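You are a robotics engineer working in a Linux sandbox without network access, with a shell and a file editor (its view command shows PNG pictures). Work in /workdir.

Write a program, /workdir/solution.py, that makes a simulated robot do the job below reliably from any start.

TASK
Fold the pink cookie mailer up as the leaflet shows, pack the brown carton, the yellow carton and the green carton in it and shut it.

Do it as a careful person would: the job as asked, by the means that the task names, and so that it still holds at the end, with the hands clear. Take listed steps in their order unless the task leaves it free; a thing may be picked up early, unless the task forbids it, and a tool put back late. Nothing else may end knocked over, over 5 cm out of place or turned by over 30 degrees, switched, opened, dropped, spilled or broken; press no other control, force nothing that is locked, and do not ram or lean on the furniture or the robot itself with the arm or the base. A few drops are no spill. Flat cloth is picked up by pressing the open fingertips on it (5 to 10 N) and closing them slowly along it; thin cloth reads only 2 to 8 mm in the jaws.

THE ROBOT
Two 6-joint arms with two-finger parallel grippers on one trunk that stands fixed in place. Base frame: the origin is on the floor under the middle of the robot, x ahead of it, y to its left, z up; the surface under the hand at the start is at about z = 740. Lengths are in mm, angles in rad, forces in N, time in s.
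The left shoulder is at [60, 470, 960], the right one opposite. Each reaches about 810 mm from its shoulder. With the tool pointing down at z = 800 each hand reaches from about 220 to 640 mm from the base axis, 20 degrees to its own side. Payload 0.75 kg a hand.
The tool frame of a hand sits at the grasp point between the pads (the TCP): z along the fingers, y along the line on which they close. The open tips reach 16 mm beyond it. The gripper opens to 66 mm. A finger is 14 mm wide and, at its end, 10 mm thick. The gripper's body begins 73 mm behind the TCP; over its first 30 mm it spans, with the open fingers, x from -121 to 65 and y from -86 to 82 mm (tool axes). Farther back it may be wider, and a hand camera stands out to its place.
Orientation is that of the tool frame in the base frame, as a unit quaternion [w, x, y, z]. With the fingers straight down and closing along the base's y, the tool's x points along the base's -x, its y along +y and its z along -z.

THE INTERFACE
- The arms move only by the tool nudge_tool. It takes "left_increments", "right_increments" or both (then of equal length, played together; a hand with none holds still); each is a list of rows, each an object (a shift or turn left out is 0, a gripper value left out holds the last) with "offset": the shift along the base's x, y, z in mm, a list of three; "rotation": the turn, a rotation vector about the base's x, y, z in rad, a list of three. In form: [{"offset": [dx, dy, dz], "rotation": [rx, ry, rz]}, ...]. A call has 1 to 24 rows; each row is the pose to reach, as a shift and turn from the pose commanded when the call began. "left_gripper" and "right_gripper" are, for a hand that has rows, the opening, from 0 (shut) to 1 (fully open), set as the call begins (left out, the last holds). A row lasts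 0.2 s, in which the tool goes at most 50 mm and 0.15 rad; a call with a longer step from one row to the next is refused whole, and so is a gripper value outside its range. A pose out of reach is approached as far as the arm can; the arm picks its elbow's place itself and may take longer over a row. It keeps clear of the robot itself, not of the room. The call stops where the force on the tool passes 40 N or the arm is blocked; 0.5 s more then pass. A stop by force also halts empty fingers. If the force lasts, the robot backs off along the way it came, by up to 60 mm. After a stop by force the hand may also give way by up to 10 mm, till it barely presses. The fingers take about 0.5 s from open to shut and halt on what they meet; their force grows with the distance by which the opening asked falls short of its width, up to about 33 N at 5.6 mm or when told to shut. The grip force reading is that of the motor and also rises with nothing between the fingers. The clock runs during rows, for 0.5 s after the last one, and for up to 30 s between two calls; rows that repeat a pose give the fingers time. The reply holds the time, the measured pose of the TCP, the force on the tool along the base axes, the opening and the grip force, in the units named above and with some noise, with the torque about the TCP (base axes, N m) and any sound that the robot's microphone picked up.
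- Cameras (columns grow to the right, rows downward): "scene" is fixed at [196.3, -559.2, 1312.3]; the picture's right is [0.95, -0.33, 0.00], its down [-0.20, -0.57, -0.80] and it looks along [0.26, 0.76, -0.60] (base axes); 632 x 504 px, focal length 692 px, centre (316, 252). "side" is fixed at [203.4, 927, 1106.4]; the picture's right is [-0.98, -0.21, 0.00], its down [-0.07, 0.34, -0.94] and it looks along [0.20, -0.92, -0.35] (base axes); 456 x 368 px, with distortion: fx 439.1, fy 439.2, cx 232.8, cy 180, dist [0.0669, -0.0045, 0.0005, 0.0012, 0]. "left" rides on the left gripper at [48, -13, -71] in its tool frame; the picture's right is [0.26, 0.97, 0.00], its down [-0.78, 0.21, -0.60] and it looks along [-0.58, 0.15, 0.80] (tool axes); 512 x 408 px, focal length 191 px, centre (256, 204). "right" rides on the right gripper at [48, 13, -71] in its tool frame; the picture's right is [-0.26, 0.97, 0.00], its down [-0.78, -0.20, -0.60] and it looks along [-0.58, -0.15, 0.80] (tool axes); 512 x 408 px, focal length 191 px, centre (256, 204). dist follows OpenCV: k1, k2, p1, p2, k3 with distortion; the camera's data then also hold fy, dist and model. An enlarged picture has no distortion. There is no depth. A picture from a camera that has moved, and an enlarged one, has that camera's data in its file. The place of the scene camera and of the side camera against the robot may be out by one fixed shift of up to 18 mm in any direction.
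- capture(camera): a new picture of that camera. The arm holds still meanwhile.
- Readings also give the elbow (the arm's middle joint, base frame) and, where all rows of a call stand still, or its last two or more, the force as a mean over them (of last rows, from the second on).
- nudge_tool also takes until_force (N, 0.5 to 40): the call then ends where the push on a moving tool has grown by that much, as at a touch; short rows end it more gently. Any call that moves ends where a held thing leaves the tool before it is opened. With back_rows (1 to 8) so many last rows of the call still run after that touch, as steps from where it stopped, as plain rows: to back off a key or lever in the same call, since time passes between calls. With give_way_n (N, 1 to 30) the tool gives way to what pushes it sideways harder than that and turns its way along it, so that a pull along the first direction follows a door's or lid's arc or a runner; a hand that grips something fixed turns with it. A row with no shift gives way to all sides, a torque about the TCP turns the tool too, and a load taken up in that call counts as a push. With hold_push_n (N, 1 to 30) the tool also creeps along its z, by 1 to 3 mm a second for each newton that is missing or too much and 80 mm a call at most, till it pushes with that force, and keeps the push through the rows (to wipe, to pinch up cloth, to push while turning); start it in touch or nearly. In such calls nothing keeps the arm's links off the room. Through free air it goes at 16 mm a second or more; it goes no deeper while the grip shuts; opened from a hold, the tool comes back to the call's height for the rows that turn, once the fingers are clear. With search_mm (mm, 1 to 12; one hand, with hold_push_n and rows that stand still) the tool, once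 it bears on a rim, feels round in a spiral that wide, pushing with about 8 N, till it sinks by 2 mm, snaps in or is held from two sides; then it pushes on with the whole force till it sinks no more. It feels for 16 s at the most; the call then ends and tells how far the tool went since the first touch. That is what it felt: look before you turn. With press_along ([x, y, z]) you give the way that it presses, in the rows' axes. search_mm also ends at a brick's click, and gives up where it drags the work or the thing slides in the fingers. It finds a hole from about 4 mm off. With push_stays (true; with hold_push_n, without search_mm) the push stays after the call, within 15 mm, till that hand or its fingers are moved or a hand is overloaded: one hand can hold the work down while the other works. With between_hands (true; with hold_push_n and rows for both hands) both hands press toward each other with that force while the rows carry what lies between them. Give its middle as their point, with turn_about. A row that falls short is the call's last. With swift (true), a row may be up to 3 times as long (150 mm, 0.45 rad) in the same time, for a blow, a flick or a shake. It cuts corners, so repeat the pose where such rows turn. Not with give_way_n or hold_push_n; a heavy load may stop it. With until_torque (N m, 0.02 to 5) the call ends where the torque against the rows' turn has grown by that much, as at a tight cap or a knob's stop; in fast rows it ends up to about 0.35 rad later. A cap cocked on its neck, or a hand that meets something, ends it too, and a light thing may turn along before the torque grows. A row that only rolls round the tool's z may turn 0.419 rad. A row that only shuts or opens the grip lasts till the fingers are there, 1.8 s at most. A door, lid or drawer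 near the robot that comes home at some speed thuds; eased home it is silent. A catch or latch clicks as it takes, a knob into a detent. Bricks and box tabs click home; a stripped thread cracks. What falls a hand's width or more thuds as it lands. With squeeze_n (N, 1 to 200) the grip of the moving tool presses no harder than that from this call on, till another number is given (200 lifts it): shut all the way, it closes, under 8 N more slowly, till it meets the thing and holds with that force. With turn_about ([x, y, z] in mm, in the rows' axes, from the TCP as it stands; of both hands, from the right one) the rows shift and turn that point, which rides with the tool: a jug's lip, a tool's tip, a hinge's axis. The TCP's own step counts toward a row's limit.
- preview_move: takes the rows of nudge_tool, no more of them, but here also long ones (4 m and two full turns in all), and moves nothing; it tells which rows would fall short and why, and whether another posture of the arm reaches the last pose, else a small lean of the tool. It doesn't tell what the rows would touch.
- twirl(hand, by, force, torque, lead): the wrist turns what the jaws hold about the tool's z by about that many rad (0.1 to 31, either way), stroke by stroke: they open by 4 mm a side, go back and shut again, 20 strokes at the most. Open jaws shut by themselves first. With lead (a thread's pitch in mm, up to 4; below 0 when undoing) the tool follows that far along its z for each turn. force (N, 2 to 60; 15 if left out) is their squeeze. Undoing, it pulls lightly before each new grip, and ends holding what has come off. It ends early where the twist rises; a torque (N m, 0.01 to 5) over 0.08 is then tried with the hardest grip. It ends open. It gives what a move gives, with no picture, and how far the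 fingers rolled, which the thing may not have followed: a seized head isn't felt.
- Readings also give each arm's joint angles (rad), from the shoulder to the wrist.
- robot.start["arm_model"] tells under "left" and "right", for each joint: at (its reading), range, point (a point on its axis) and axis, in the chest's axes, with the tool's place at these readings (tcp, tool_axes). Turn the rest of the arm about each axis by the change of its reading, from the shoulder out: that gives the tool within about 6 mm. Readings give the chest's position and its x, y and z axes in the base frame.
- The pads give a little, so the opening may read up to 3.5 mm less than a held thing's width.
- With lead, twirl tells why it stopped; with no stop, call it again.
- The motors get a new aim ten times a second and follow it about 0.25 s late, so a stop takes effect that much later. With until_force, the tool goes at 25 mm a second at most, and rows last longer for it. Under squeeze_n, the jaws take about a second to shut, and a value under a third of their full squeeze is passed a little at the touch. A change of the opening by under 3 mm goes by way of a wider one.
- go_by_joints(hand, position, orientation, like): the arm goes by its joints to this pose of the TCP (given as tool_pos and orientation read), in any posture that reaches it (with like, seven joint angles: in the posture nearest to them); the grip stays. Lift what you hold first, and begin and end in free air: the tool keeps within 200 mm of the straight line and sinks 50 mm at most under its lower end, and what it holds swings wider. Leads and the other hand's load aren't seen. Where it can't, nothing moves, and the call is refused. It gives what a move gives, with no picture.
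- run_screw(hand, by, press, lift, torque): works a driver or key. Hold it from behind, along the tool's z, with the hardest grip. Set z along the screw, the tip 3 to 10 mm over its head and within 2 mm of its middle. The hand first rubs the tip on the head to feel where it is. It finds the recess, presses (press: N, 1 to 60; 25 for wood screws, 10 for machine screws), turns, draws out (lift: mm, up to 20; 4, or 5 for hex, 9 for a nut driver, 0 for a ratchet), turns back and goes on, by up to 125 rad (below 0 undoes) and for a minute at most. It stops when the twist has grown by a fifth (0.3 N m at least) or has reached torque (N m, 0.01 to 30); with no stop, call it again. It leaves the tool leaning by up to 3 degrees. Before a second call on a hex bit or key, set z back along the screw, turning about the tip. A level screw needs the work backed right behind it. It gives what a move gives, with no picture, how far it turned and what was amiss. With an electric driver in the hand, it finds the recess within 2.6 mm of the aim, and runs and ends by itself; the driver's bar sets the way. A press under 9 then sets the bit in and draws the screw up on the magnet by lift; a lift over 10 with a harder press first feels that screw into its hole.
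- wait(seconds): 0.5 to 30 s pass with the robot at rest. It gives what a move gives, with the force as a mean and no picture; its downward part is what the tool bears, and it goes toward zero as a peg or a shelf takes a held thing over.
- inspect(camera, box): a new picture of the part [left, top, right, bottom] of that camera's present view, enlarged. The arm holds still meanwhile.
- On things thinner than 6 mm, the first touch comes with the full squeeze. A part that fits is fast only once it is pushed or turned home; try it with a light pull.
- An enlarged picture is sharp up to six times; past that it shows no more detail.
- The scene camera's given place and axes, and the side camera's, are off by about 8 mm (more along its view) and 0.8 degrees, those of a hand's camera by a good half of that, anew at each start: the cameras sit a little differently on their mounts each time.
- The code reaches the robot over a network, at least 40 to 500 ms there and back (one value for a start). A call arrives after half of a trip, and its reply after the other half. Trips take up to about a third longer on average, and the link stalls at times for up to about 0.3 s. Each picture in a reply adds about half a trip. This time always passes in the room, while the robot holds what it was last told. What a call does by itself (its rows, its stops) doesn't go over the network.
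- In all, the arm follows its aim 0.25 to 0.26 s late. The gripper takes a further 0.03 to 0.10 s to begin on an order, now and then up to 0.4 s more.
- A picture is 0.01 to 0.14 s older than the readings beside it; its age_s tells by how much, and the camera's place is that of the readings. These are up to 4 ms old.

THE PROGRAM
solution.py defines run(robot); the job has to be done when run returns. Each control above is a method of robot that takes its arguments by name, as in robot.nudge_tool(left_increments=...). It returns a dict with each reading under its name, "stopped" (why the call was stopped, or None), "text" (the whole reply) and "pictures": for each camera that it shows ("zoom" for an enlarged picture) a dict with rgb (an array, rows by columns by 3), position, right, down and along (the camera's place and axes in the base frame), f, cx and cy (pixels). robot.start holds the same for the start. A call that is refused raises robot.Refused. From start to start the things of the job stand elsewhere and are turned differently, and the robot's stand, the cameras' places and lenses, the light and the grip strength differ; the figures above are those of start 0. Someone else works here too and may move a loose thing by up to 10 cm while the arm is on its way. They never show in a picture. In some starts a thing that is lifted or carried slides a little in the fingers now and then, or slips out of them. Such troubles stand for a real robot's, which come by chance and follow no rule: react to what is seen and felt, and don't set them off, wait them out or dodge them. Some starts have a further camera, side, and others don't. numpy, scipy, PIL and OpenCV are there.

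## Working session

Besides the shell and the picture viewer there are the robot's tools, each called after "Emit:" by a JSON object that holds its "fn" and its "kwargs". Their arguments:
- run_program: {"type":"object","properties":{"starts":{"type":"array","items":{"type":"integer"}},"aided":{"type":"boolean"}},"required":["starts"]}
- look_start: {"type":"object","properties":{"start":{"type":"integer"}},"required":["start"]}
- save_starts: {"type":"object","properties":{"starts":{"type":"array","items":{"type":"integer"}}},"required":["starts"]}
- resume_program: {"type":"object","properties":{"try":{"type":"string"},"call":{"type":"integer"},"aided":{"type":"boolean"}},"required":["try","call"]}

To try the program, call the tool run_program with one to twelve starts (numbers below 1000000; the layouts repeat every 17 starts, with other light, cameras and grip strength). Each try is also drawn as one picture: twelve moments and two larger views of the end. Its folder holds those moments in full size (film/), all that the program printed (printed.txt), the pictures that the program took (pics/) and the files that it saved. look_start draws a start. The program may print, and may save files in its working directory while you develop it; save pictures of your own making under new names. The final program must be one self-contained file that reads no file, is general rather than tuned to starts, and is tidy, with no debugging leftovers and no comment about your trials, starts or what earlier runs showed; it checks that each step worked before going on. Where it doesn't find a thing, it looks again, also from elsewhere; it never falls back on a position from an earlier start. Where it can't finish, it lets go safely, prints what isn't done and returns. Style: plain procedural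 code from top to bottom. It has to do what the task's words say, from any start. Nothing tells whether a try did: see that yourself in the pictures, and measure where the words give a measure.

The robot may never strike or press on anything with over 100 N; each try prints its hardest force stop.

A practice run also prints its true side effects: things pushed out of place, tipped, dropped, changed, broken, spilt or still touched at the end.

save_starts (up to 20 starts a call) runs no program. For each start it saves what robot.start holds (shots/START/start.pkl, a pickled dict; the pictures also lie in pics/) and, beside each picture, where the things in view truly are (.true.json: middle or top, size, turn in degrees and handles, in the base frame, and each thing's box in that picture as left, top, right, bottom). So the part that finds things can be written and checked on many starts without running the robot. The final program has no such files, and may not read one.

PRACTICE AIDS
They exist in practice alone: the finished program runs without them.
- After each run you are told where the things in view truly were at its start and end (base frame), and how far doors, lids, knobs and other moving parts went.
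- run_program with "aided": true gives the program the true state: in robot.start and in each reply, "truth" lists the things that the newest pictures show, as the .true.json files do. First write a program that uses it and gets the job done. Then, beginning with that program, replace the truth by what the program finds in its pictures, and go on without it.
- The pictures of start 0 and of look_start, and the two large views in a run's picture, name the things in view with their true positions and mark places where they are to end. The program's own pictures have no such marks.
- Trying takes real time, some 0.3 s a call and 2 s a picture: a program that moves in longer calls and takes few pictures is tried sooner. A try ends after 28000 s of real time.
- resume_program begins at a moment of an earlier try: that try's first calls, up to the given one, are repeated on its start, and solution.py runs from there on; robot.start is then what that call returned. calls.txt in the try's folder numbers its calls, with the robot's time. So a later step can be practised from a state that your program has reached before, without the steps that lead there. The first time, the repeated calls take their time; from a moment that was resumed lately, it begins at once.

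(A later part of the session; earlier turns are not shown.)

```bash
cd /workdir; python3 -c "
import cv2,numpy as np
a=[cv2.imread(f'runs/105_start8/pics/{n}_left.png') for n in (341,347,349,351)]
a=[cv2.resize(x,None,fx=1.5,fy=1.5) for x in a]
cv2.imwrite('v/s.png',np.vstack([np.hstack(a[:2]),np.hstack(a[2:])]))"
for r in 072 074 076 078 080 082 083 084 085 086; do echo "== $r"; grep -h ANG runs/${r}_start12/printed.txt | cut -c1-150 | head -14; done 2>/dev/null | head -120
```

```text
== 072
54  ANG  [311.0, 167.0, 742.0] 21.0 0
59  ANG  [310.0, 168.0, 741.0] 21.0 0
65  ANG fw=14 [310.0, 168.0, 742.0] 22.0 1
67  ANG fw=7 [311.0, 169.0, 741.0] 23.0 0
69  ANG fw=7 [311.0, 169.0, 741.0] 23.0 0
71  ANG fw=7 [309.0, 168.0, 741.0] 23.0 0
73  ANG fw=7 [310.0, 169.0, 741.0] 23.0 0
79  ANG fw=22 [310.0, 169.0, 741.0] 24.0 0
81  ANG fw=43 [311.0, 169.0, 741.0] 24.0 0
83  ANG fw=62 [311.0, 169.0, 741.0] 24.0 0
85  ANG fw=114 [311.0, 168.0, 741.0] 25.0 0
87  ANG fw=59 [311.0, 169.0, 741.0] 25.0 0
91  ANG fw=59 [313.0, 168.0, 742.0] 25.0 0
104 turned ANG fw=103 [283.0, 38.0, 742.0] -12.0 0
== 074
59  ANG  [311.0, 170.0, 741.0] 22.0 0
68 abort ANG fw=9 [315.0, 169.0, 741.0] 24.0 0
== 076
174 start ANG bw=70? fw=88? lbe=85? lfe=87 rbe=85 rfe=85 [392.0, 26.0, 741.0] 9.0 0
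181 carried ANG bw=70 fw=90 lbe=85? lfe=87 rbe=85 rfe=85 [373.0, 26.0, 742.0] 1.0 0
185 tilted ANG bw=70 fw=82 lbe=85? lfe=87 rbe=85 rfe=85 row=5 [371.0, 23.0, 779.0] 1.0 14
188 down ANG bw=70 fw=91 lbe=86 lfe=87 liw=14 low=18 lwt=14 rbe=85 rfe=85 [371.0, 24.0, 742.0] 1.0 0
190 upright ANG bw=70? fw=91 lbe=101 lfe=87 liw=-3 low=56 lwt=110 rbe=85 rfe=85 [374.0, 20.0, 741.0] 0.0 0
192 up ANG bw=70? fw=90 lbe=86 lfe=87 liw=3 low=43 lwt=79 rbe=85 rfe=85 [371.0, 25.0, 742.0] 1.0 0
194 open ANG bw=70? fw=90 lbe=86 lfe=87 liw=5 low=46 lwt=81 rbe=85 rfe=85 [371.0, 26.0, 742.0] 1.0 0
196 roll ANG bw=70 fw=90 lbe=86 lfe=87 liw=8 low=14 lwt=114 rbe=85 rfe=85 [371.0, 26.0, 742.0] 1.0 0
198 down ANG bw=70 fw=90 lbe=92 lfe=94 liw=8 lwt=156 rbe=85 rfe=85 [369.0, 28.0, 742.0] 1.0 0
200 shut 36 ANG bw=70 fw=90 lbe=96 lfe=102 liw=7 lwt=156 rbe=85 rfe=85 [369.0, 28.0, 741.0] 1.0 0
202 shut 22 ANG bw=70 fw=90 lbe=97 lfe=104 liw=7 low=3 lwt=156 rbe=85 rfe=85 [370.0, 28.0, 741.0] 1.0 0
204 shut 12 ANG bw=70 fw=90 lbe=98 lfe=106 liw=7 low=4 lwt=157 rbe=85 rfe=85 [370.0, 28.0, 741.0] 1.0 0
206 shut 0 ANG bw=70 fw=90 lbe=91 lfe=94 liw=11 lwt=154 rbe=85 rfe=85 [370.0, 28.0, 742.0] 1.0 0
209 loose ANG bw=70 fw=90 lbe=89 lfe=92 liw=5 low=10 lwt=142 rbe=85 rfe=85 [370.0, 28.0, 742.0] 1.0 0
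== 078
206 shut 36 ANG bw=70 fw=91 lbe=86 lfe=87 liw=7 low=43 lwt=103 rbe=85 rfe=85 [372.0, 25.0, 742.0] 0.0 0
208 shut 22 ANG bw=70 fw=91 lbe=86 lfe=87 liw=8 low=44 lwt=102 rbe=85 rfe=85 [372.0, 25.0, 741.0] 0.0 0
210 shut 12 ANG bw=70 fw=90 lbe=86 lfe=87 liw=8 low=44 lwt=102 rbe=85 rfe=85 [372.0, 25.0, 741.0] 1.0 0
212 shut 0 ANG bw=70 fw=90 lbe=86 lfe=87 liw=10 low=39 lwt=104 rbe=85 rfe=85 [372.0, 25.0, 741.0] 1.0 0
215 loose ANG bw=70? fw=90 lbe=86 lfe=87 liw=9 low=27 lwt=96 rbe=85 rfe=85 [372.0, 25.0, 741.0] 1.0 0
218 push 5 ANG bw=70? fw=90 lbe=86 lfe=87 liw=3 low=31 lwt=63 rbe=85 rfe=85 [372.0, 25.0, 741.0] 1.0 0
220 push 10 ANG bw=70? fw=90 lbe=86 lfe=87 liw=3 low=31 lwt=63 rbe=85 rfe=85 [372.0, 25.0, 741.0] 1.0 0
223 free ANG bw=70 fw=90 lbe=86 lfe=87? liw=3 low=31? lwt=63? rbe=85 rfe=85 [371.0, 25.0, 741.0] 1.0 0
== 080
185 tilted ANG bw=70 fw=82 lbe=85? lfe=87 rbe=85 rfe=85 row=5 [371.0, 25.0, 771.0] 1.0 13
188 down ANG bw=70 fw=90 lbe=86 lfe=87 liw=8 low=25 lwt=9 rbe=85 rfe=85 [372.0, 25.0, 742.0] 1.0 0
190 (40, 88, 45) ANG bw=70? fw=90 lbe=86 lfe=87 liw=5 low=42 lwt=7 rbe=85 rfe=85 [372.0, 26.0, 742.0] 1.0 0
192 (55, 88, 45) ANG bw=70? fw=90 lbe=86 lfe=87 liw=5 low=57 lwt=7 rbe=85 rfe=85 [372.0, 26.0, 742.0] 1.0 0
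194 (70, 88, 30) ANG bw=70? fw=91 lbe=86 lfe=88 liw=5 low=73 lwt=6 rbe=85 rfe=85 [371.0, 27.0, 742.0] 1.0 1
196 (85, 88, 12) ANG bw=70? fw=90 lbe=90 lfe=90 liw=4 low=90 lwt=4 rbe=85 rfe=85 [371.0, 27.0, 742.0] 1.0 0
198 (95, 86, 0) ANG bw=70? fw=90 lbe=91 lfe=90 liw=12 low=90 lwt=18 rbe=85 rfe=85 [371.0, 27.0, 742.0] 1.0 0
200 (82, 75, 0) ANG bw=70? fw=90 lbe=92 lfe=90 liw=13 low=90 lwt=37 rbe=85 rfe=85 [371.0, 27.0, 741.0] 1.0 0
202 (82, 64, 0, 3) ANG bw=70 fw=90 lbe=87 lfe=89 liw=12 low=84 lwt=77 rbe=85 rfe=85 [371.0, 28.0, 741.0] 1.0 0
204 (82, 61, 0, 15) ANG bw=70 fw=90 lbe=87 lfe=89 liw=22 low=84 lwt=75 rbe=85 rfe=85 [370.0, 28.0, 741.0] 2.0 0
208 open ANG bw=69? fw=90 lbe=84 lfe=89 liw=19 low=78 lwt=78 rbe=85 rfe=85 [370.0, 29.0, 741.0] 2.0 0
210 roll ANG bw=69 fw=90 lbe=102 lfe=90 liw=19 low=90 lwt=73 rbe=85 rfe=85 [370.0, 29.0, 741.0] 2.0 0
212 down ANG bw=68 fw=90 lbe=88 lfe=89 liw=74 low=87 lwt=61 rbe=85 rfe=85 [370.0, 29.0, 741.0] 2.0 0
215 shut 36 ANG bw=68 fw=91 lbe=91 lfe=89 liw=92 low=89 lwt=54 rbe=85 rfe=85 [372.0, 28.0, 743.0] 0.0 1
== 082
214 start ANG bw=82 fw=89 lbe=91 lfe=89 liw=90 low=89 lwt=57 rbe=81 rfe=85 rlw=11 [368.0, 29.0, 746.0] 2.0 4
216 40 (79, 32) ANG bw=82? fw=89 lbe=89 lfe=89 liw=84 low=88 lwt=58 rbe=78 rfe=85 rlw=8 [369.0, 33.0, 745.0] 0.0 4
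218 22 (85, 28, 3) ANG bw=78 fw=89? lbe=90 lfe=89 liw=100 low=90 lwt=61 rbe=78 rfe=85 rlw=7 [370.0, 32.0, 745.0] 0.0 3
221 13 (88, 22, 6) ANG bw=79 fw=89? lbe=90 lfe=90 liw=119 low=90 lwt=55 rbe=77 rfe=85 rlw=6 [371.0, 32.0, 745.0] -1.0 3
223 9 (90, 16, 10) ANG bw=79 fw=89? lbe=90 lfe=90 liw=120 low=90 lwt=60 rbe=78 rfe=85 rlw=7 [371.0, 31.0, 745.0] 0.0 2
225 9 (90, 11, 12) ANG bw=80 fw=89? lbe=90 lfe=90 liw=118 low=90 lwt=62 rbe=78 rfe=85 rlw=6 [371.0, 30.0, 745.0] -1.0 2
227 0 (90, 11, 5) ANG bw=81 fw=89? lbe=90 lfe=90 liw=118 low=90 lwt=62 rbe=78 rfe=85 rlw=7 [374.0, 28.0, 746.0] 0.0 1
229 let go ANG bw=81? fw=88 lbe=89 lfe=89 liw=94 low=88 lwt=56 rbe=76 rfe=85 rlw=5 [374.0, 33.0, 745.0] -2.0 2
== 083
214 start ANG bw=82 fw=89 lbe=91 lfe=89 liw=90 low=89 lwt=57 rbe=81 rfe=85 rlw=11 [368.0, 29.0, 746.0] 2.0 4
216 upright ANG bw=90 fw=89? lbe=89 lfe=89 liw=87 low=88 lwt=60 rbe=76 rfe=85 [367.0, 29.0, 744.0] 2.0 1
218 upright ANG bw=92 fw=89? lbe=89 lfe=89 liw=87 low=88 lwt=61 rbe=78 rfe=87 [368.0, 29.0, 745.0] 2.0 2
220 40 (79, 32) ANG bw=92? fw=89? lbe=89 lfe=89 liw=85 low=86 lwt=60 rbe=77 rfe=86 [367.0, 30.0, 746.0] 2.0 3
222 22 (85, 28, 3) ANG bw=92? fw=89? lbe=89 lfe=89 liw=98 low=89 lwt=68 rbe=77 rfe=86 [369.0, 30.0, 746.0] 1.0 3
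224 13 (88, 22, 6) ANG bw=92 fw=89? lbe=90 lfe=90 liw=108 low=90 lwt=70 rbe=76 rfe=85 [368.0, 30.0, 744.0] 1.0 3
226 9 (90, 16, 10) ANG bw=92 fw=89? lbe=90 lfe=90 liw=111 low=90 lwt=69 rbe=76 rfe=84 [368.0, 31.0, 744.0] 1.0 3
228 9 (90, 11, 12) ANG bw=92 fw=89? lbe=90 lfe=90 liw=111 low=90 lwt=69 rbe=75 rfe=84 [367.0, 32.0, 744.0] 1.0 3
230 0 (90, 11, 5) ANG bw=92 fw=89? lbe=90 lfe=90 liw=112 low=90 lwt=68 rbe=75 rfe=84 [368.0, 32.0, 745.0] 1.0 3
232 let go ANG bw=92 fw=89? lbe=89 lfe=89 liw=99 low=89 lwt=64 rbe=75 rfe=84 [368.0, 32.0, 745.0] 1.0 3
== 084
215 upright ANG bw=89 fw=89? lbe=89 lfe=89 liw=88 low=88 lwt=59 rbe=78 rfe=85 [367.0, 29.0, 743.0] 2.0 1
217 40 (79, 32) ANG bw=89? fw=89? lbe=89 lfe=89 liw=84 low=86 lwt=58 rbe=78 rfe=85 [367.0, 29.0, 742.0] 2.0 1
219 22 (85, 30, 3) ANG bw=89? fw=89? lbe=89 lfe=89 liw=96 low=89 lwt=67 rbe=78 rfe=85 [367.0, 29.0, 742.0] 2.0 0
221 13 (88, 28, 5) ANG bw=89? fw=89? lbe=90 lfe=90 liw=106 low=90 lwt=70 rbe=78 rfe=85 [367.0, 29.0, 741.0] 2.0 0
223 0 (89, 27, 5) ANG bw=89? fw=89? lbe=90 lfe=90 liw=111 low=90 lwt=69 rbe=78 rfe=84 [367.0, 30.0, 741.0] 2.0 0
225 0 (89, 24, 14) ANG bw=89? fw=89? lbe=90 lfe=90 liw=110 low=90 lwt=70 rbe=78 rfe=84 [367.0, 30.0, 741.0] 2.0 0
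227 0 (89, 24, 20) ANG bw=89? fw=89? lbe=90 lfe=90 liw=110 low=90 lwt=70 rbe=78 rfe=84 [367.0, 30.0, 741.0] 2.0 0
229 0 (89, 24, 26) ANG bw=89? fw=89? lbe=90 lfe=90 liw=108 low=90 lwt=72 rbe=78 rfe=84 [367.0, 30.0, 741.0] 2.0 0
231 let go ANG bw=89? fw=89? lbe=89 lfe=89 liw=95 low=88 lwt=60 rbe=78 rfe=84 [367.0, 31.0, 742.0] 2.0 0
235  ANG bw=89? fw=89? lbe=86 lfe=87 liw=64 low=51 lwt=42 rbe=73 rfe=80? [358.0, 34.0, 741.0] 1.0 0
== 085
215 upright ANG bw=89 fw=89? lbe=89 lfe=89 liw=88 low=88 lwt=59 rbe=78 rfe=85 [367.0, 29.0, 744.0] 2.0 1
217 40 (79, 32) ANG bw=89? fw=89? lbe=89 lfe=89 liw=82 low=85 lwt=57 rbe=78 rfe=85 [367.0, 29.0, 742.0] 2.0 0
219 22 (85, 30, 3) ANG bw=89? fw=89? lbe=89 lfe=89 liw=94 low=89 lwt=70 rbe=78 rfe=85 [367.0, 29.0, 741.0] 2.0 0
221 0 (89, 28, 5) ANG bw=89? fw=89? lbe=90 lfe=90 liw=112 low=90 lwt=68 rbe=78 rfe=85 [368.0, 29.0, 741.0] 2.0 0
223 0 (89, 26, 17) ANG bw=89? fw=89? lbe=90 lfe=90 liw=112 low=90 lwt=68 rbe=78 rfe=85 [368.0, 29.0, 741.0] 2.0 0
225 0 (89, 26, 17) ANG bw=89? fw=89? lbe=90 lfe=90 liw=110 low=90 lwt=70 rbe=78 rfe=85 [368.0, 29.0, 741.0] 2.0 0
227 0 (89, 26, 17) ANG bw=89? fw=89? lbe=90 lfe=90 liw=108 low=90 lwt=72 rbe=78 rfe=85 [368.0, 29.0, 741.0] 2.0 0
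229 0 (89, 26, 17) ANG bw=89? fw=89? lbe=90 lfe=90 liw=100 low=90 lwt=80 rbe=78 rfe=85 [368.0, 29.0, 741.0] 2.0 0
231 0 (89, 26, 17) ANG bw=89? fw=89? lbe=90 lfe=90 liw=100 low=90 lwt=80 rbe=78 rfe=85 [367.0, 29.0, 741.0] 2.0 0
233 let go ANG bw=89? fw=89? lbe=90 lfe=89 liw=100 low=90 lwt=79 rbe=78 rfe=85 [367.0, 29.0, 742.0] 2.0 0
237  ANG bw=89? fw=89? lbe=90 lfe=89 liw=100 low=90 lwt=79 rbe=72 rfe=80? [362.0, 32.0, 741.0] 2.0 0
== 086
238 start ANG bw=89? fw=89? lbe=90 lfe=89 liw=100 low=90 lwt=79 rbe=72 rfe=80? [362.0, 32.0, 741.0] 2.0 0
242 top 12 ANG bw=89? fw=89? lbe=90 lfe=90 liw=93 low=90 lwt=87 rbe=72 rfe=80? [362.0, 32.0, 741.0] 2.0 0
244 top 22 ANG bw=89? fw=89? lbe=89 lfe=89 liw=86 low=90 lwt=94 rbe=72 rfe=80? [362.0, 32.0, 743.0] 2.0 1
253 carried ANG bw=89? fw=90 lbe=89 lfe=89 liw=84 low=90 lwt=95 rbe=72 rfe=79? [370.0, 26.0, 742.0] 0.0 0
256 tilted ANG bw=90 fw=90 lbe=89 lfe=89 liw=85 low=90 lwt=95 rbe=72? rfe=79? [370.0, 29.0, 766.0] 1.0 15
259 down ANG bw=90? fw=89 lbe=89 lfe=89 liw=85 low=90 lwt=95 rbe=74 rfe=80 riw=9 row=26 rwt=11 [371.0, 23.0, 743.0] 1.0 1
262 swept ANG bw=90? fw=90 lbe=89? lfe=89 liw=85 low=90 lwt=95 rbe=90 rfe=90 riw=11 row=90 rwt=21 [369.0, 22.0, 742.0] 0.0 0
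264 pressed ANG bw=90? fw=90 lbe=89? lfe=89 liw=85 low=90 lwt=95 rbe=89 rfe=89 riw=6 row=86 rwt=83 [368.0, 22.0, 741.0] 0.0 0
267 roll ANG bw=90? fw=90 lbe=89? lfe=89 liw=85 low=90 lwt=95 rbe=90 rfe=90 riw=6 row=90 rwt=89 [369.0, 22.0, 741.0] 0.0 0
269 down ANG bw=85 fw=90 lbe=89? lfe=89 liw=85 low=90 lwt=95 rbe=90 rfe=90 riw=39 row=90 rwt=97 [369.0, 22.0, 741.0] 0.0 0
274 0 (89, 28, 5) ANG bw=85? fw=90 lbe=89? lfe=89 liw=85 low=90 lwt=95 rbe=90 rfe=90 riw=76 row=90 rwt=88 [371.0, 23.0, 743.0] 1.0 1
277 0 (89, 26, 17) ANG bw=85? fw=90 lbe=89? lfe=89 liw=85 low=90 lwt=95 rbe=90 rfe=90 riw=78 row=90 rwt=86 [371.0, 23.0, 742.0] 1.0 0
279 0 (89, 26, 17) ANG bw=85? fw=90 lbe=89? lfe=89 liw=85 low=90 lwt=95 rbe=90 rfe=90 riw=78 row=90 rwt=86 [371.0, 23.0, 742.0] 1.0 0
281 0 (89, 26, 17) ANG bw=85? fw=90 lbe=89? lfe=89 liw=85 low=90 lwt=95 rbe=90 rfe=90 riw=77 row=90 rwt=87 [371.0, 23.0, 742.0] 1.0 0
```

View /workdir/v/s.png

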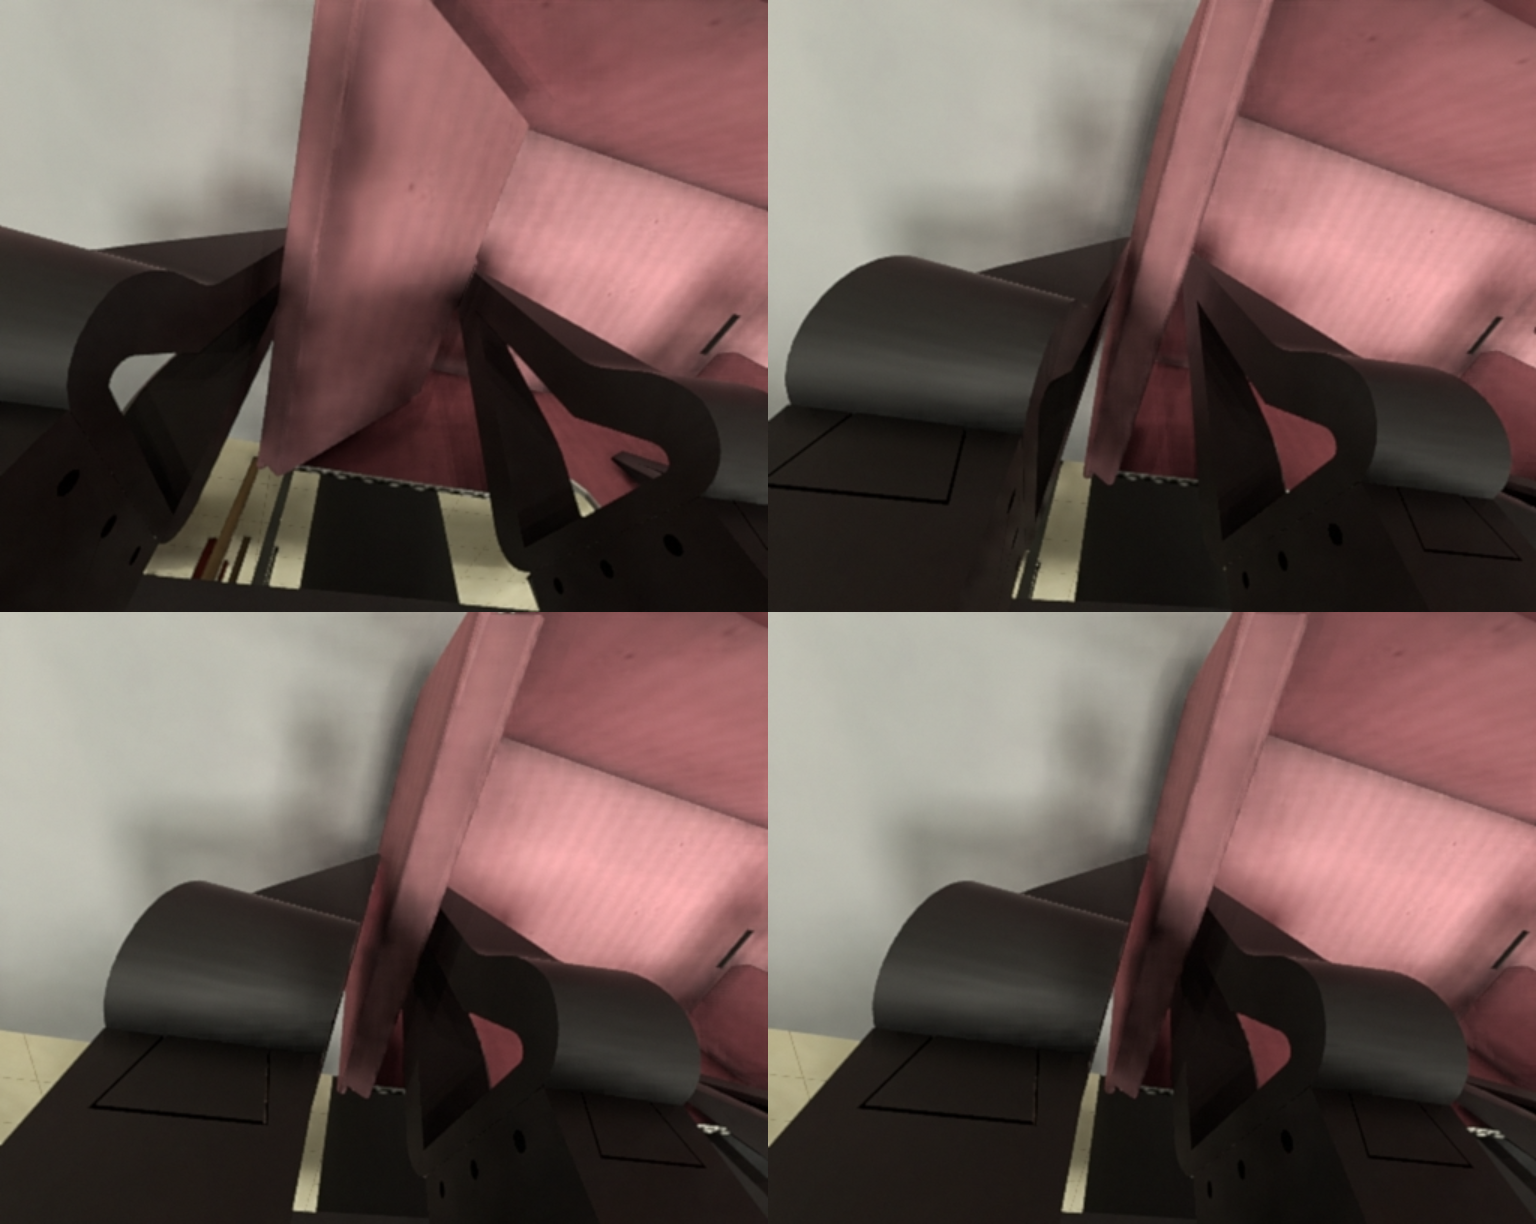

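```bash
cd /workdir; tail -45 runs/085_start12/solution.py | cut -c1-220; cat runs/085_start12/printed.txt | cut -c1-170 | head -30; cat dev/mock2.py | cut -c1-200
```

```text
    g.ang[name]=75; p,R,_=W[6]
    go(h,[w[:2] for w in W[-2:5:-2]]+[(p+g.B[1]@V(0,s*45,25),R),(p+g.B[1]@V(0,s*70,70),R)],step=14,free=False); see('ear out',(0,60*s,30),150)
def pinch_front2(h):
    g.what='pinch'; s=SIDE[h]; p,R,_=C(V(-53,s*55,28),ori(h,0,20,90)); goj(h,(p-R[:,2]*60,R),grip=50); go(h,(p,R),step=12); settle(h); go(h,[(p,R,-Z*2)],grip=0,free=False); show(h,'pinched'); need(gripped(h),'pinch')
def away(h): p,R=g.aim[h]; go(h,(p+g.B[1]@V(0,SIDE[h]*90,40),R))
def grasped(h,wall=90):
    Q=ry(wall-90); return C(V(-51.4,0,1.35)+Q@V(0,SIDE[h]*55,g.grip),Q@ori(h,0,20,90))
def TS(h,vv,z,t=0,fz=0,fw=0,u=2): return C(V(u,SIDE[h]*vv,z),ori(h,fw,t,-(180-2*min(t,45))),f=-Z*fz)
def side_wall2(h,pivot=213,tilt=10,fw=0):
    s=SIDE[h]; o=OTHER[h]; g.what='side'; S=h[0].upper(); near=((0,60*s,40),130)
    def T(vv,z,t=0,fz=0): return TS(h,vv,z,t,fz,fw*(1-t/45),2+fw*.7*(1-t/45)*min(z,60)/60)
    def roll(k): return tilted(lambda:grasped(o),s*k,-s*pivot)
    def A(b,r,t): return T(93+r*cos(b),1+r*sin(b),t)
    goj(h,T(265,90,45),grip=0)
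    go(o,[roll(k) for k in np.linspace(0,tilt,4)],step=10,free=False); see('tilted')
    go(h,[T(240,35,45),T(192,30,45)],step=15)
    rows({h:line(T(192,30,45),A(22,90,45),n=8),o:[roll(k) for k in np.linspace(tilt,0,9)[1:]]},free=False); see('down')
    g.ang_path=lambda k:{'outer'+S:min(90,25+80*k)}
    go(h,[A(*w) for w in ((40,88,45),(55,88,45),(70,88,30),(85,88,12),(95,86,0))],step=8,free=False); see('swept',*near)
    need(g.T[h+' outer wall']['now']>72,'outer wall'); g.ang['top'+S]=80
    go(h,[T(82,75),T(82,64,0,3),T(82,61,0,12),T(82,61,0,12),T(82,64)],step=5,free=False); see('pressed',*near)
    go(h,line(T(82,64),T(100,63),n=3),grip=52,step=50,free=False)
    go(h,[T(74,60)],step=8,free=False); see('roll',*near)
    g.ang['inner'+S]=80
    go(h,[T(74,18)],step=8,free=False); see('down',*near); show(h); save('rolled'+S)
def cornered(h,w,out=0,fz=0):
    Q=ry(90-w); R=Q@ori(h,0,55,-90); return C(V(51.4,0,1.35)+Q@V(-23,SIDE[h]*80,22)-R[:,2]*out,R,f=-Z*fz)
def corner(h,w):
    g.what='corner'; goj(h,cornered(h,w,70),grip=66); go(h,cornered(h,w,25),step=15); settle(h); go(h,cornered(h,w),step=8); see('at corner')
    go(h,[cornered(h,w)],grip=0,squeeze_n=20,free=False); show(h,'corner')
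    g.ang_path=lambda k:{'back':w+(88-w)*k}
    go(h,[cornered(h,b,0,2) for b in np.linspace(w,92,6)],step=6,free=False); see('upright'); show(h)
def side_click(h,fw=-12):
    s=SIDE[h]; S=h[0].upper(); near=((0,60*s,40),130); g.ang['inner'+S]=100
    def T(vv,z,fz=0): return TS(h,vv,z,0,fz,fw,0)
    def step(w,*t,**kw): r=go(h,T(*t),grip=w,step=3,free=False,**kw); see('%d %s'%(w,t),*near); show(h); return 'click' in r['text']
    step(40,79,32); step(22,85,30,3); step(0,89,28,5); step(0,89,26,17)
    for n in (18,15,12,9):
        if step(0,89,26,17,squeeze_n=n): break
    go(h,[T(89,24)],grip=40,squeeze_n=200,free=False); see('let go',*near)
def main(robot):
    load(robot,'/workdir/runs/081_start12/state_corner.pkl'); g.leaf=600
    go('right',cornered('right',93,0,6),step=4,free=False); see('upright'); show('right')
    side_click('left'); go('left',TS('left',89,100,0,0,-12,-10))
    go('right',[cornered('right',88)],grip=66,squeeze_n=200,free=False); go('right',cornered('right',86,70),step=12); refind(); save('sideL')
215 upright ANG bw=89 fw=89? lbe=89 lfe=89 liw=88 low=88 lwt=59 rbe=78 rfe=85 [367.0, 29.0, 744.0] 2.0 1
215  r tip [ 25.2 -81.2  18.2] err [-2.  -1.2 -3.9] F [ 0.4 -1.3  8.3] w 47.4 18.6 
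217 40 (79, 32) ANG bw=89? fw=89? lbe=89 lfe=89 liw=82 low=85 lwt=57 rbe=78 rfe=85 [367.0, 29.0, 742.0] 2.0 0
217  l tip [ 0.5 77.  35.2] err [ 0.4 -1.9  3.2] F [ 2.5 -5.1 -2.4] w 39.8 0.9 
219 22 (85, 30, 3) ANG bw=89? fw=89? lbe=89 lfe=89 liw=94 low=89 lwt=70 rbe=78 rfe=85 [367.0, 29.0, 741.0] 2.0 0
219  l tip [ 1.2 84.4 31.4] err [ 1.2 -0.5  1.4] F [ 2.7 -5.3 -1. ] w 21.8 0.7 
221 0 (89, 28, 5) ANG bw=89? fw=89? lbe=90 lfe=90 liw=112 low=90 lwt=68 rbe=78 rfe=85 [368.0, 29.0, 741.0] 2.0 0
221  l tip [ 1.9 86.6 31.8] err [ 1.9 -2.3  3.8] F [ 4.7 -7.7  2.7] w 8.4 32.7 
223 0 (89, 26, 17) ANG bw=89? fw=89? lbe=90 lfe=90 liw=112 low=90 lwt=68 rbe=78 rfe=85 [368.0, 29.0, 741.0] 2.0 0
223  l tip [ 2.5 87.  32. ] err [ 2.4 -1.9  6. ] F [ 0.3 -2.4 27.5] w 8.4 33.5 
225 0 (89, 26, 17) ANG bw=89? fw=89? lbe=90 lfe=90 liw=110 low=90 lwt=70 rbe=78 rfe=85 [368.0, 29.0, 741.0] 2.0 0
225  l tip [ 2.2 87.3 31.7] err [ 2.1 -1.6  5.7] F [-0.5 -0.5 21.4] w 8.7 17.3 
227 0 (89, 26, 17) ANG bw=89? fw=89? lbe=90 lfe=90 liw=108 low=90 lwt=72 rbe=78 rfe=85 [368.0, 29.0, 741.0] 2.0 0
227  l tip [ 2.2 87.3 31.7] err [ 2.1 -1.6  5.7] F [-0.2 -0.9 21. ] w 8.8 16.8 
229 0 (89, 26, 17) ANG bw=89? fw=89? lbe=90 lfe=90 liw=100 low=90 lwt=80 rbe=78 rfe=85 [368.0, 29.0, 741.0] 2.0 0
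229  l tip [ 2.4 87.3 31.1] err [ 2.3 -1.6  5. ] F [ 1.2 -2.7 19.8] w 8.8 14.2 
231 0 (89, 26, 17) ANG bw=89? fw=89? lbe=90 lfe=90 liw=100 low=90 lwt=80 rbe=78 rfe=85 [367.0, 29.0, 741.0] 2.0 0
231  l tip [ 2.2 87.1 28.6] err [ 2.1 -1.8  2.6] F [ 3.2 -5.7 15.9] w 9.5 11.0 
233 let go ANG bw=89? fw=89? lbe=90 lfe=89 liw=100 low=90 lwt=79 rbe=78 rfe=85 [367.0, 29.0, 742.0] 2.0 0
237  ANG bw=89? fw=89? lbe=90 lfe=89 liw=100 low=90 lwt=79 rbe=72 rfe=80? [362.0, 32.0, 741.0] 2.0 0
SAVED sideL call 237 t 589.3
"""Runs the final-style program on an ideal kinematic robot: only for vetting paths."""
import sys,pickle,glob,json,numpy as np,os,math,cv2,traceback
from scipy.spatial.transform import Rotation as Rot
src=''.join(open(f).read() for f in sorted(glob.glob('/workdir/f/p?_*.py')))
ns={}; exec(compile(src,'solution.py','exec'),ns); globals().update({k:v for k,v in ns.items() if not k.startswith('__')})
np.set_printoptions(precision=1,suppress=True,linewidth=200)
MAIN=__name__=='__main__'
start=int(sys.argv[1]) if MAIN else 12; STOP=sys.argv[2] if len(sys.argv)>2 and MAIN else ''; T={}
for f in glob.glob(f'/workdir/shots/{start}/pics/*.true.json'):
    for t in json.load(open(f))['things']: T[t['name']]=t
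def caller():
    n=[f'{f.name}:{f.lineno}' for f in traceback.extract_stack() if f.filename=='solution.py' and f.name not in ('send','play','move','move_both','set_grip','swing','move_held','attempt','run')]
    return '<'.join(n[::-1][:2])
class R:
    Refused=KeyError
    def __init__(s): s.start=pickle.load(open(f'/workdir/shots/{start}/start.pkl','rb')); s.t=0; s.n=0; s.pics=0
    def reply(s):
        r=dict(s.start); r['text']=''; r['t']=s.t; s.n+=1; r['stopped']=None
        for h in HANDS:
            q=joints_for(h,*arms[h].aim[:2],arms[h].q); p,M=chain(h,q)[:2]; x,y,z,w=Rot.from_matrix(M).as_quat()
            r[h+'_tool_pos']=p; r[h+'_orientation']=[w,x,y,z]; r[h+'_joint angles']=np.insert(q,2,0); r[h+'_grip_width']=arms[h].opening or (40 if job.carrying else 8.5)
        return r
    def nudge_tool(s,**k): s.t+=.9+.2*len(k.get('left_increments') or k['right_increments']); return s.reply()
    def inspect(s,**k): s.t+=.4; s.pics+=1; return s.reply()
    capture=go_by_joints=wait=inspect
NAMES=['tip']*2+['finger']*8+['rail','plate','cam','d405','mount','body','wrist']
_HP={}
def hp(h,w):
    k=(h,round(w))
    if k not in _HP:
        X=[block_edges(*b) for b in hand_blocks(h,w)]; _HP[k]=(np.vstack(X),np.concatenate([[n]*len(x) for n,x in zip(NAMES,X)]))
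    return _HP[k]
_PP={}
for n_,p_ in PANELS.items():
    poly_=np.array(p_[3],np.float32); lo_,hi_=poly_.min(0),poly_.max(0)
    pts_=[(u,v) for u in np.arange(lo_[0]+3,hi_[0],8) for v in np.arange(lo_[1]+3,hi_[1],8) if cv2.pointPolygonTest(poly_,(float(u),float(v)),False)>0]
    pts_+=[tuple(x) for a,b in zip(poly_,np.roll(poly_,-1,0)) for x in np.linspace(a,b,max(2,int(norm(a-b)/5)))]
    _PP[n_]=np.c_[np.array(pts_),np.full(len(pts_),1.2)]
H=np.full(table_grid(5).shape[:2],999.); G0=table_grid(5)[0,0,:2]
def clearance(pose,w,only,free):
    out={}; F=panel_frames(job.angles); W={h:hp(h,w[h])[0]@pose[h][1].T+pose[h][0] for h in pose}
    for h in only:
        X,N=hp(h,w[h]); p,A=pose[h]; B=hand_blocks(h,w[h]); o=OTHER[h]; m=N!='tip'
        if h=='right' and PH[0]:
            c=np.round((W[h][:,:2]-G0)/5).astype(int); np.minimum.at(H,(c[:,1],c[:,0]),W[h][:,2]-740)
        i=W[h][m][:,2].argmin()
        if N[m][i]!='finger' or W[h][m][i,2]<741: out[h[0]+':'+N[m][i]+'-table']=W[h][m][i,2]-742.5
        d=gap_to_blocks(W[h],STAND)[:,0]; out[h[0]+':'+N[d.argmin()]+'-stand']=d.min()
        d=(556+(W[h][:,2]-740)*.25-W[h][:,0])+(W[h][:,1]<-10)*99; out[h[0]+':'+N[d.argmin()]+'-leaflet']=d.min()
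        for a,b in ((h,o),(o,h)):
            d=gap_to_blocks((W[a]-pose[b][0])@pose[b][1],hand_blocks(b,w[b])); i,j=np.unravel_index(d.argmin(),d.shape); nm={a:hp(a,w[a])[1][i],b:NAMES[j]}
            k='l:%s-r:%s'%(nm['left'],nm['right']); out[k]=min(out.get(k,99),d.min())
        for n,X in _PP.items():
            d=gap_to_blocks((to_base(X@F[n][0].T+F[n][1])-p)@A,B).min(0)-1.2
            for j in np.where(d<12)[0]:
                if j<10 and not free: continue
                if j<10 and abs(F[n][0][2,2])>.999 and F[n][1][2]<1: continue
                k=h[0]+':'+NAMES[j]+'-'+n.replace('left ','L').replace('right ','R').replace(' ',''); out[k]=min(out.get(k,99),d[j])
        for c,cp in job.cartons.items():
            d=gap_to_blocks((carton_points(cp)-p)@A,B).min(0); j=d.argmin()
            if not job.carrying and 'take_carton' not in caller(): out[h[0]+':'+NAMES[j]+'-'+c]=d[j]
    return out
PH=[False]; _play=ns['play']
def play(paths,grips=None,free=False,again=True,**o):
    n=max(len(v) for v in paths.values()); worst={}; w={h:(grips or {}).get(h,arms[h].opening) for h in HANDS}
    if job.carrying: w['right']=40
    sw='swing' in [f.name for f in traceback.extract_stack()[-3:]]
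    for i in sorted(set(np.linspace(0,n-1,min(n,12)).round().astype(int))):
        pose={h:(paths[h][min(i,len(paths[h])-1)][:2] if h in paths else arms[h].aim[:2]) for h in HANDS}
        for k,d in clearance(pose,w,paths,free).items():
            if d<(15 if '-r:' in k else 10 if sw or 'stand' in k or 'leaflet' in k else 6 if 'table' in k else 2) and d<worst.get(k,(99,))[0]: worst[k]=(d,i)
    if worst: print('  ','SW' if sw else 'fr' if free else '  ',caller(),' '.join('%s %.0f@%d/%d'%(k,d,i,n) for k,(d,i) in sorted(worst.items(),key=lambda x:x[1])[:4]))
    for h,v in paths.items():
        q=arms[h].q; rg=arms[h].limits
        for i,x in enumerate(v):
            q2=joints_for(h,x[0],x[1],q)
            if norm(true_pose(h,q2)[0]-x[0])>.5 or (q2<rg[:,0]+.05).any() or (q2>rg[:,1]-.09).any() or q2[2]<.2 or np.abs(q2-q).max()>.35 or q2[4]<.3: print('   REACH',caller(),h,i,n,np.round(q2,2).to
            q=q2
    return _play(paths,grips,free,again,**o)
ns['play']=play
def cal():
    m=T['pink cookie mailer']; set_frame(*m['centre'][:2],wrap(m['yaw']+90)); job.trusted=['left','right','scene','side']
    job.cartons={c:vec(*T[c+' carton']['centre'][:2],T[c+' carton']['yaw']+90) for c in COLOURS}
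    for h in HANDS: ns['swing']({h:ns['viewpoint'](h),OTHER[h]:parked(OTHER[h])})
cal.__name__='calibrate'; ns['calibrate']=cal; ns['track']=lambda *a,**k:True; ns['confirm']=lambda h:None; ns['search_carton']=lambda v,c: job.cartons[c].copy()
_need=ns['need']; ns['need']=lambda ok,why:None if 'fingers' in why else _need(ok,why)
_attempt=ns['attempt']
def attempt(step,*b):
    print('%.0f %s %s'%(r.t,step.__name__,b),{c:p.round().tolist() for c,p in job.cartons.items()} if step.__name__ in ('slide_blank',) else '')
    if STOP and step.__name__==STOP: raise SystemExit
    _attempt(step,*b)
ns['attempt']=attempt
r=R()
if MAIN:
    try: ns['run'](r)
    except SystemExit: pass
    print('mock time %.0f s, calls %d, pics %d'%(r.t,r.n,r.pics)); np.save('/tmp/H.npy',H)
```

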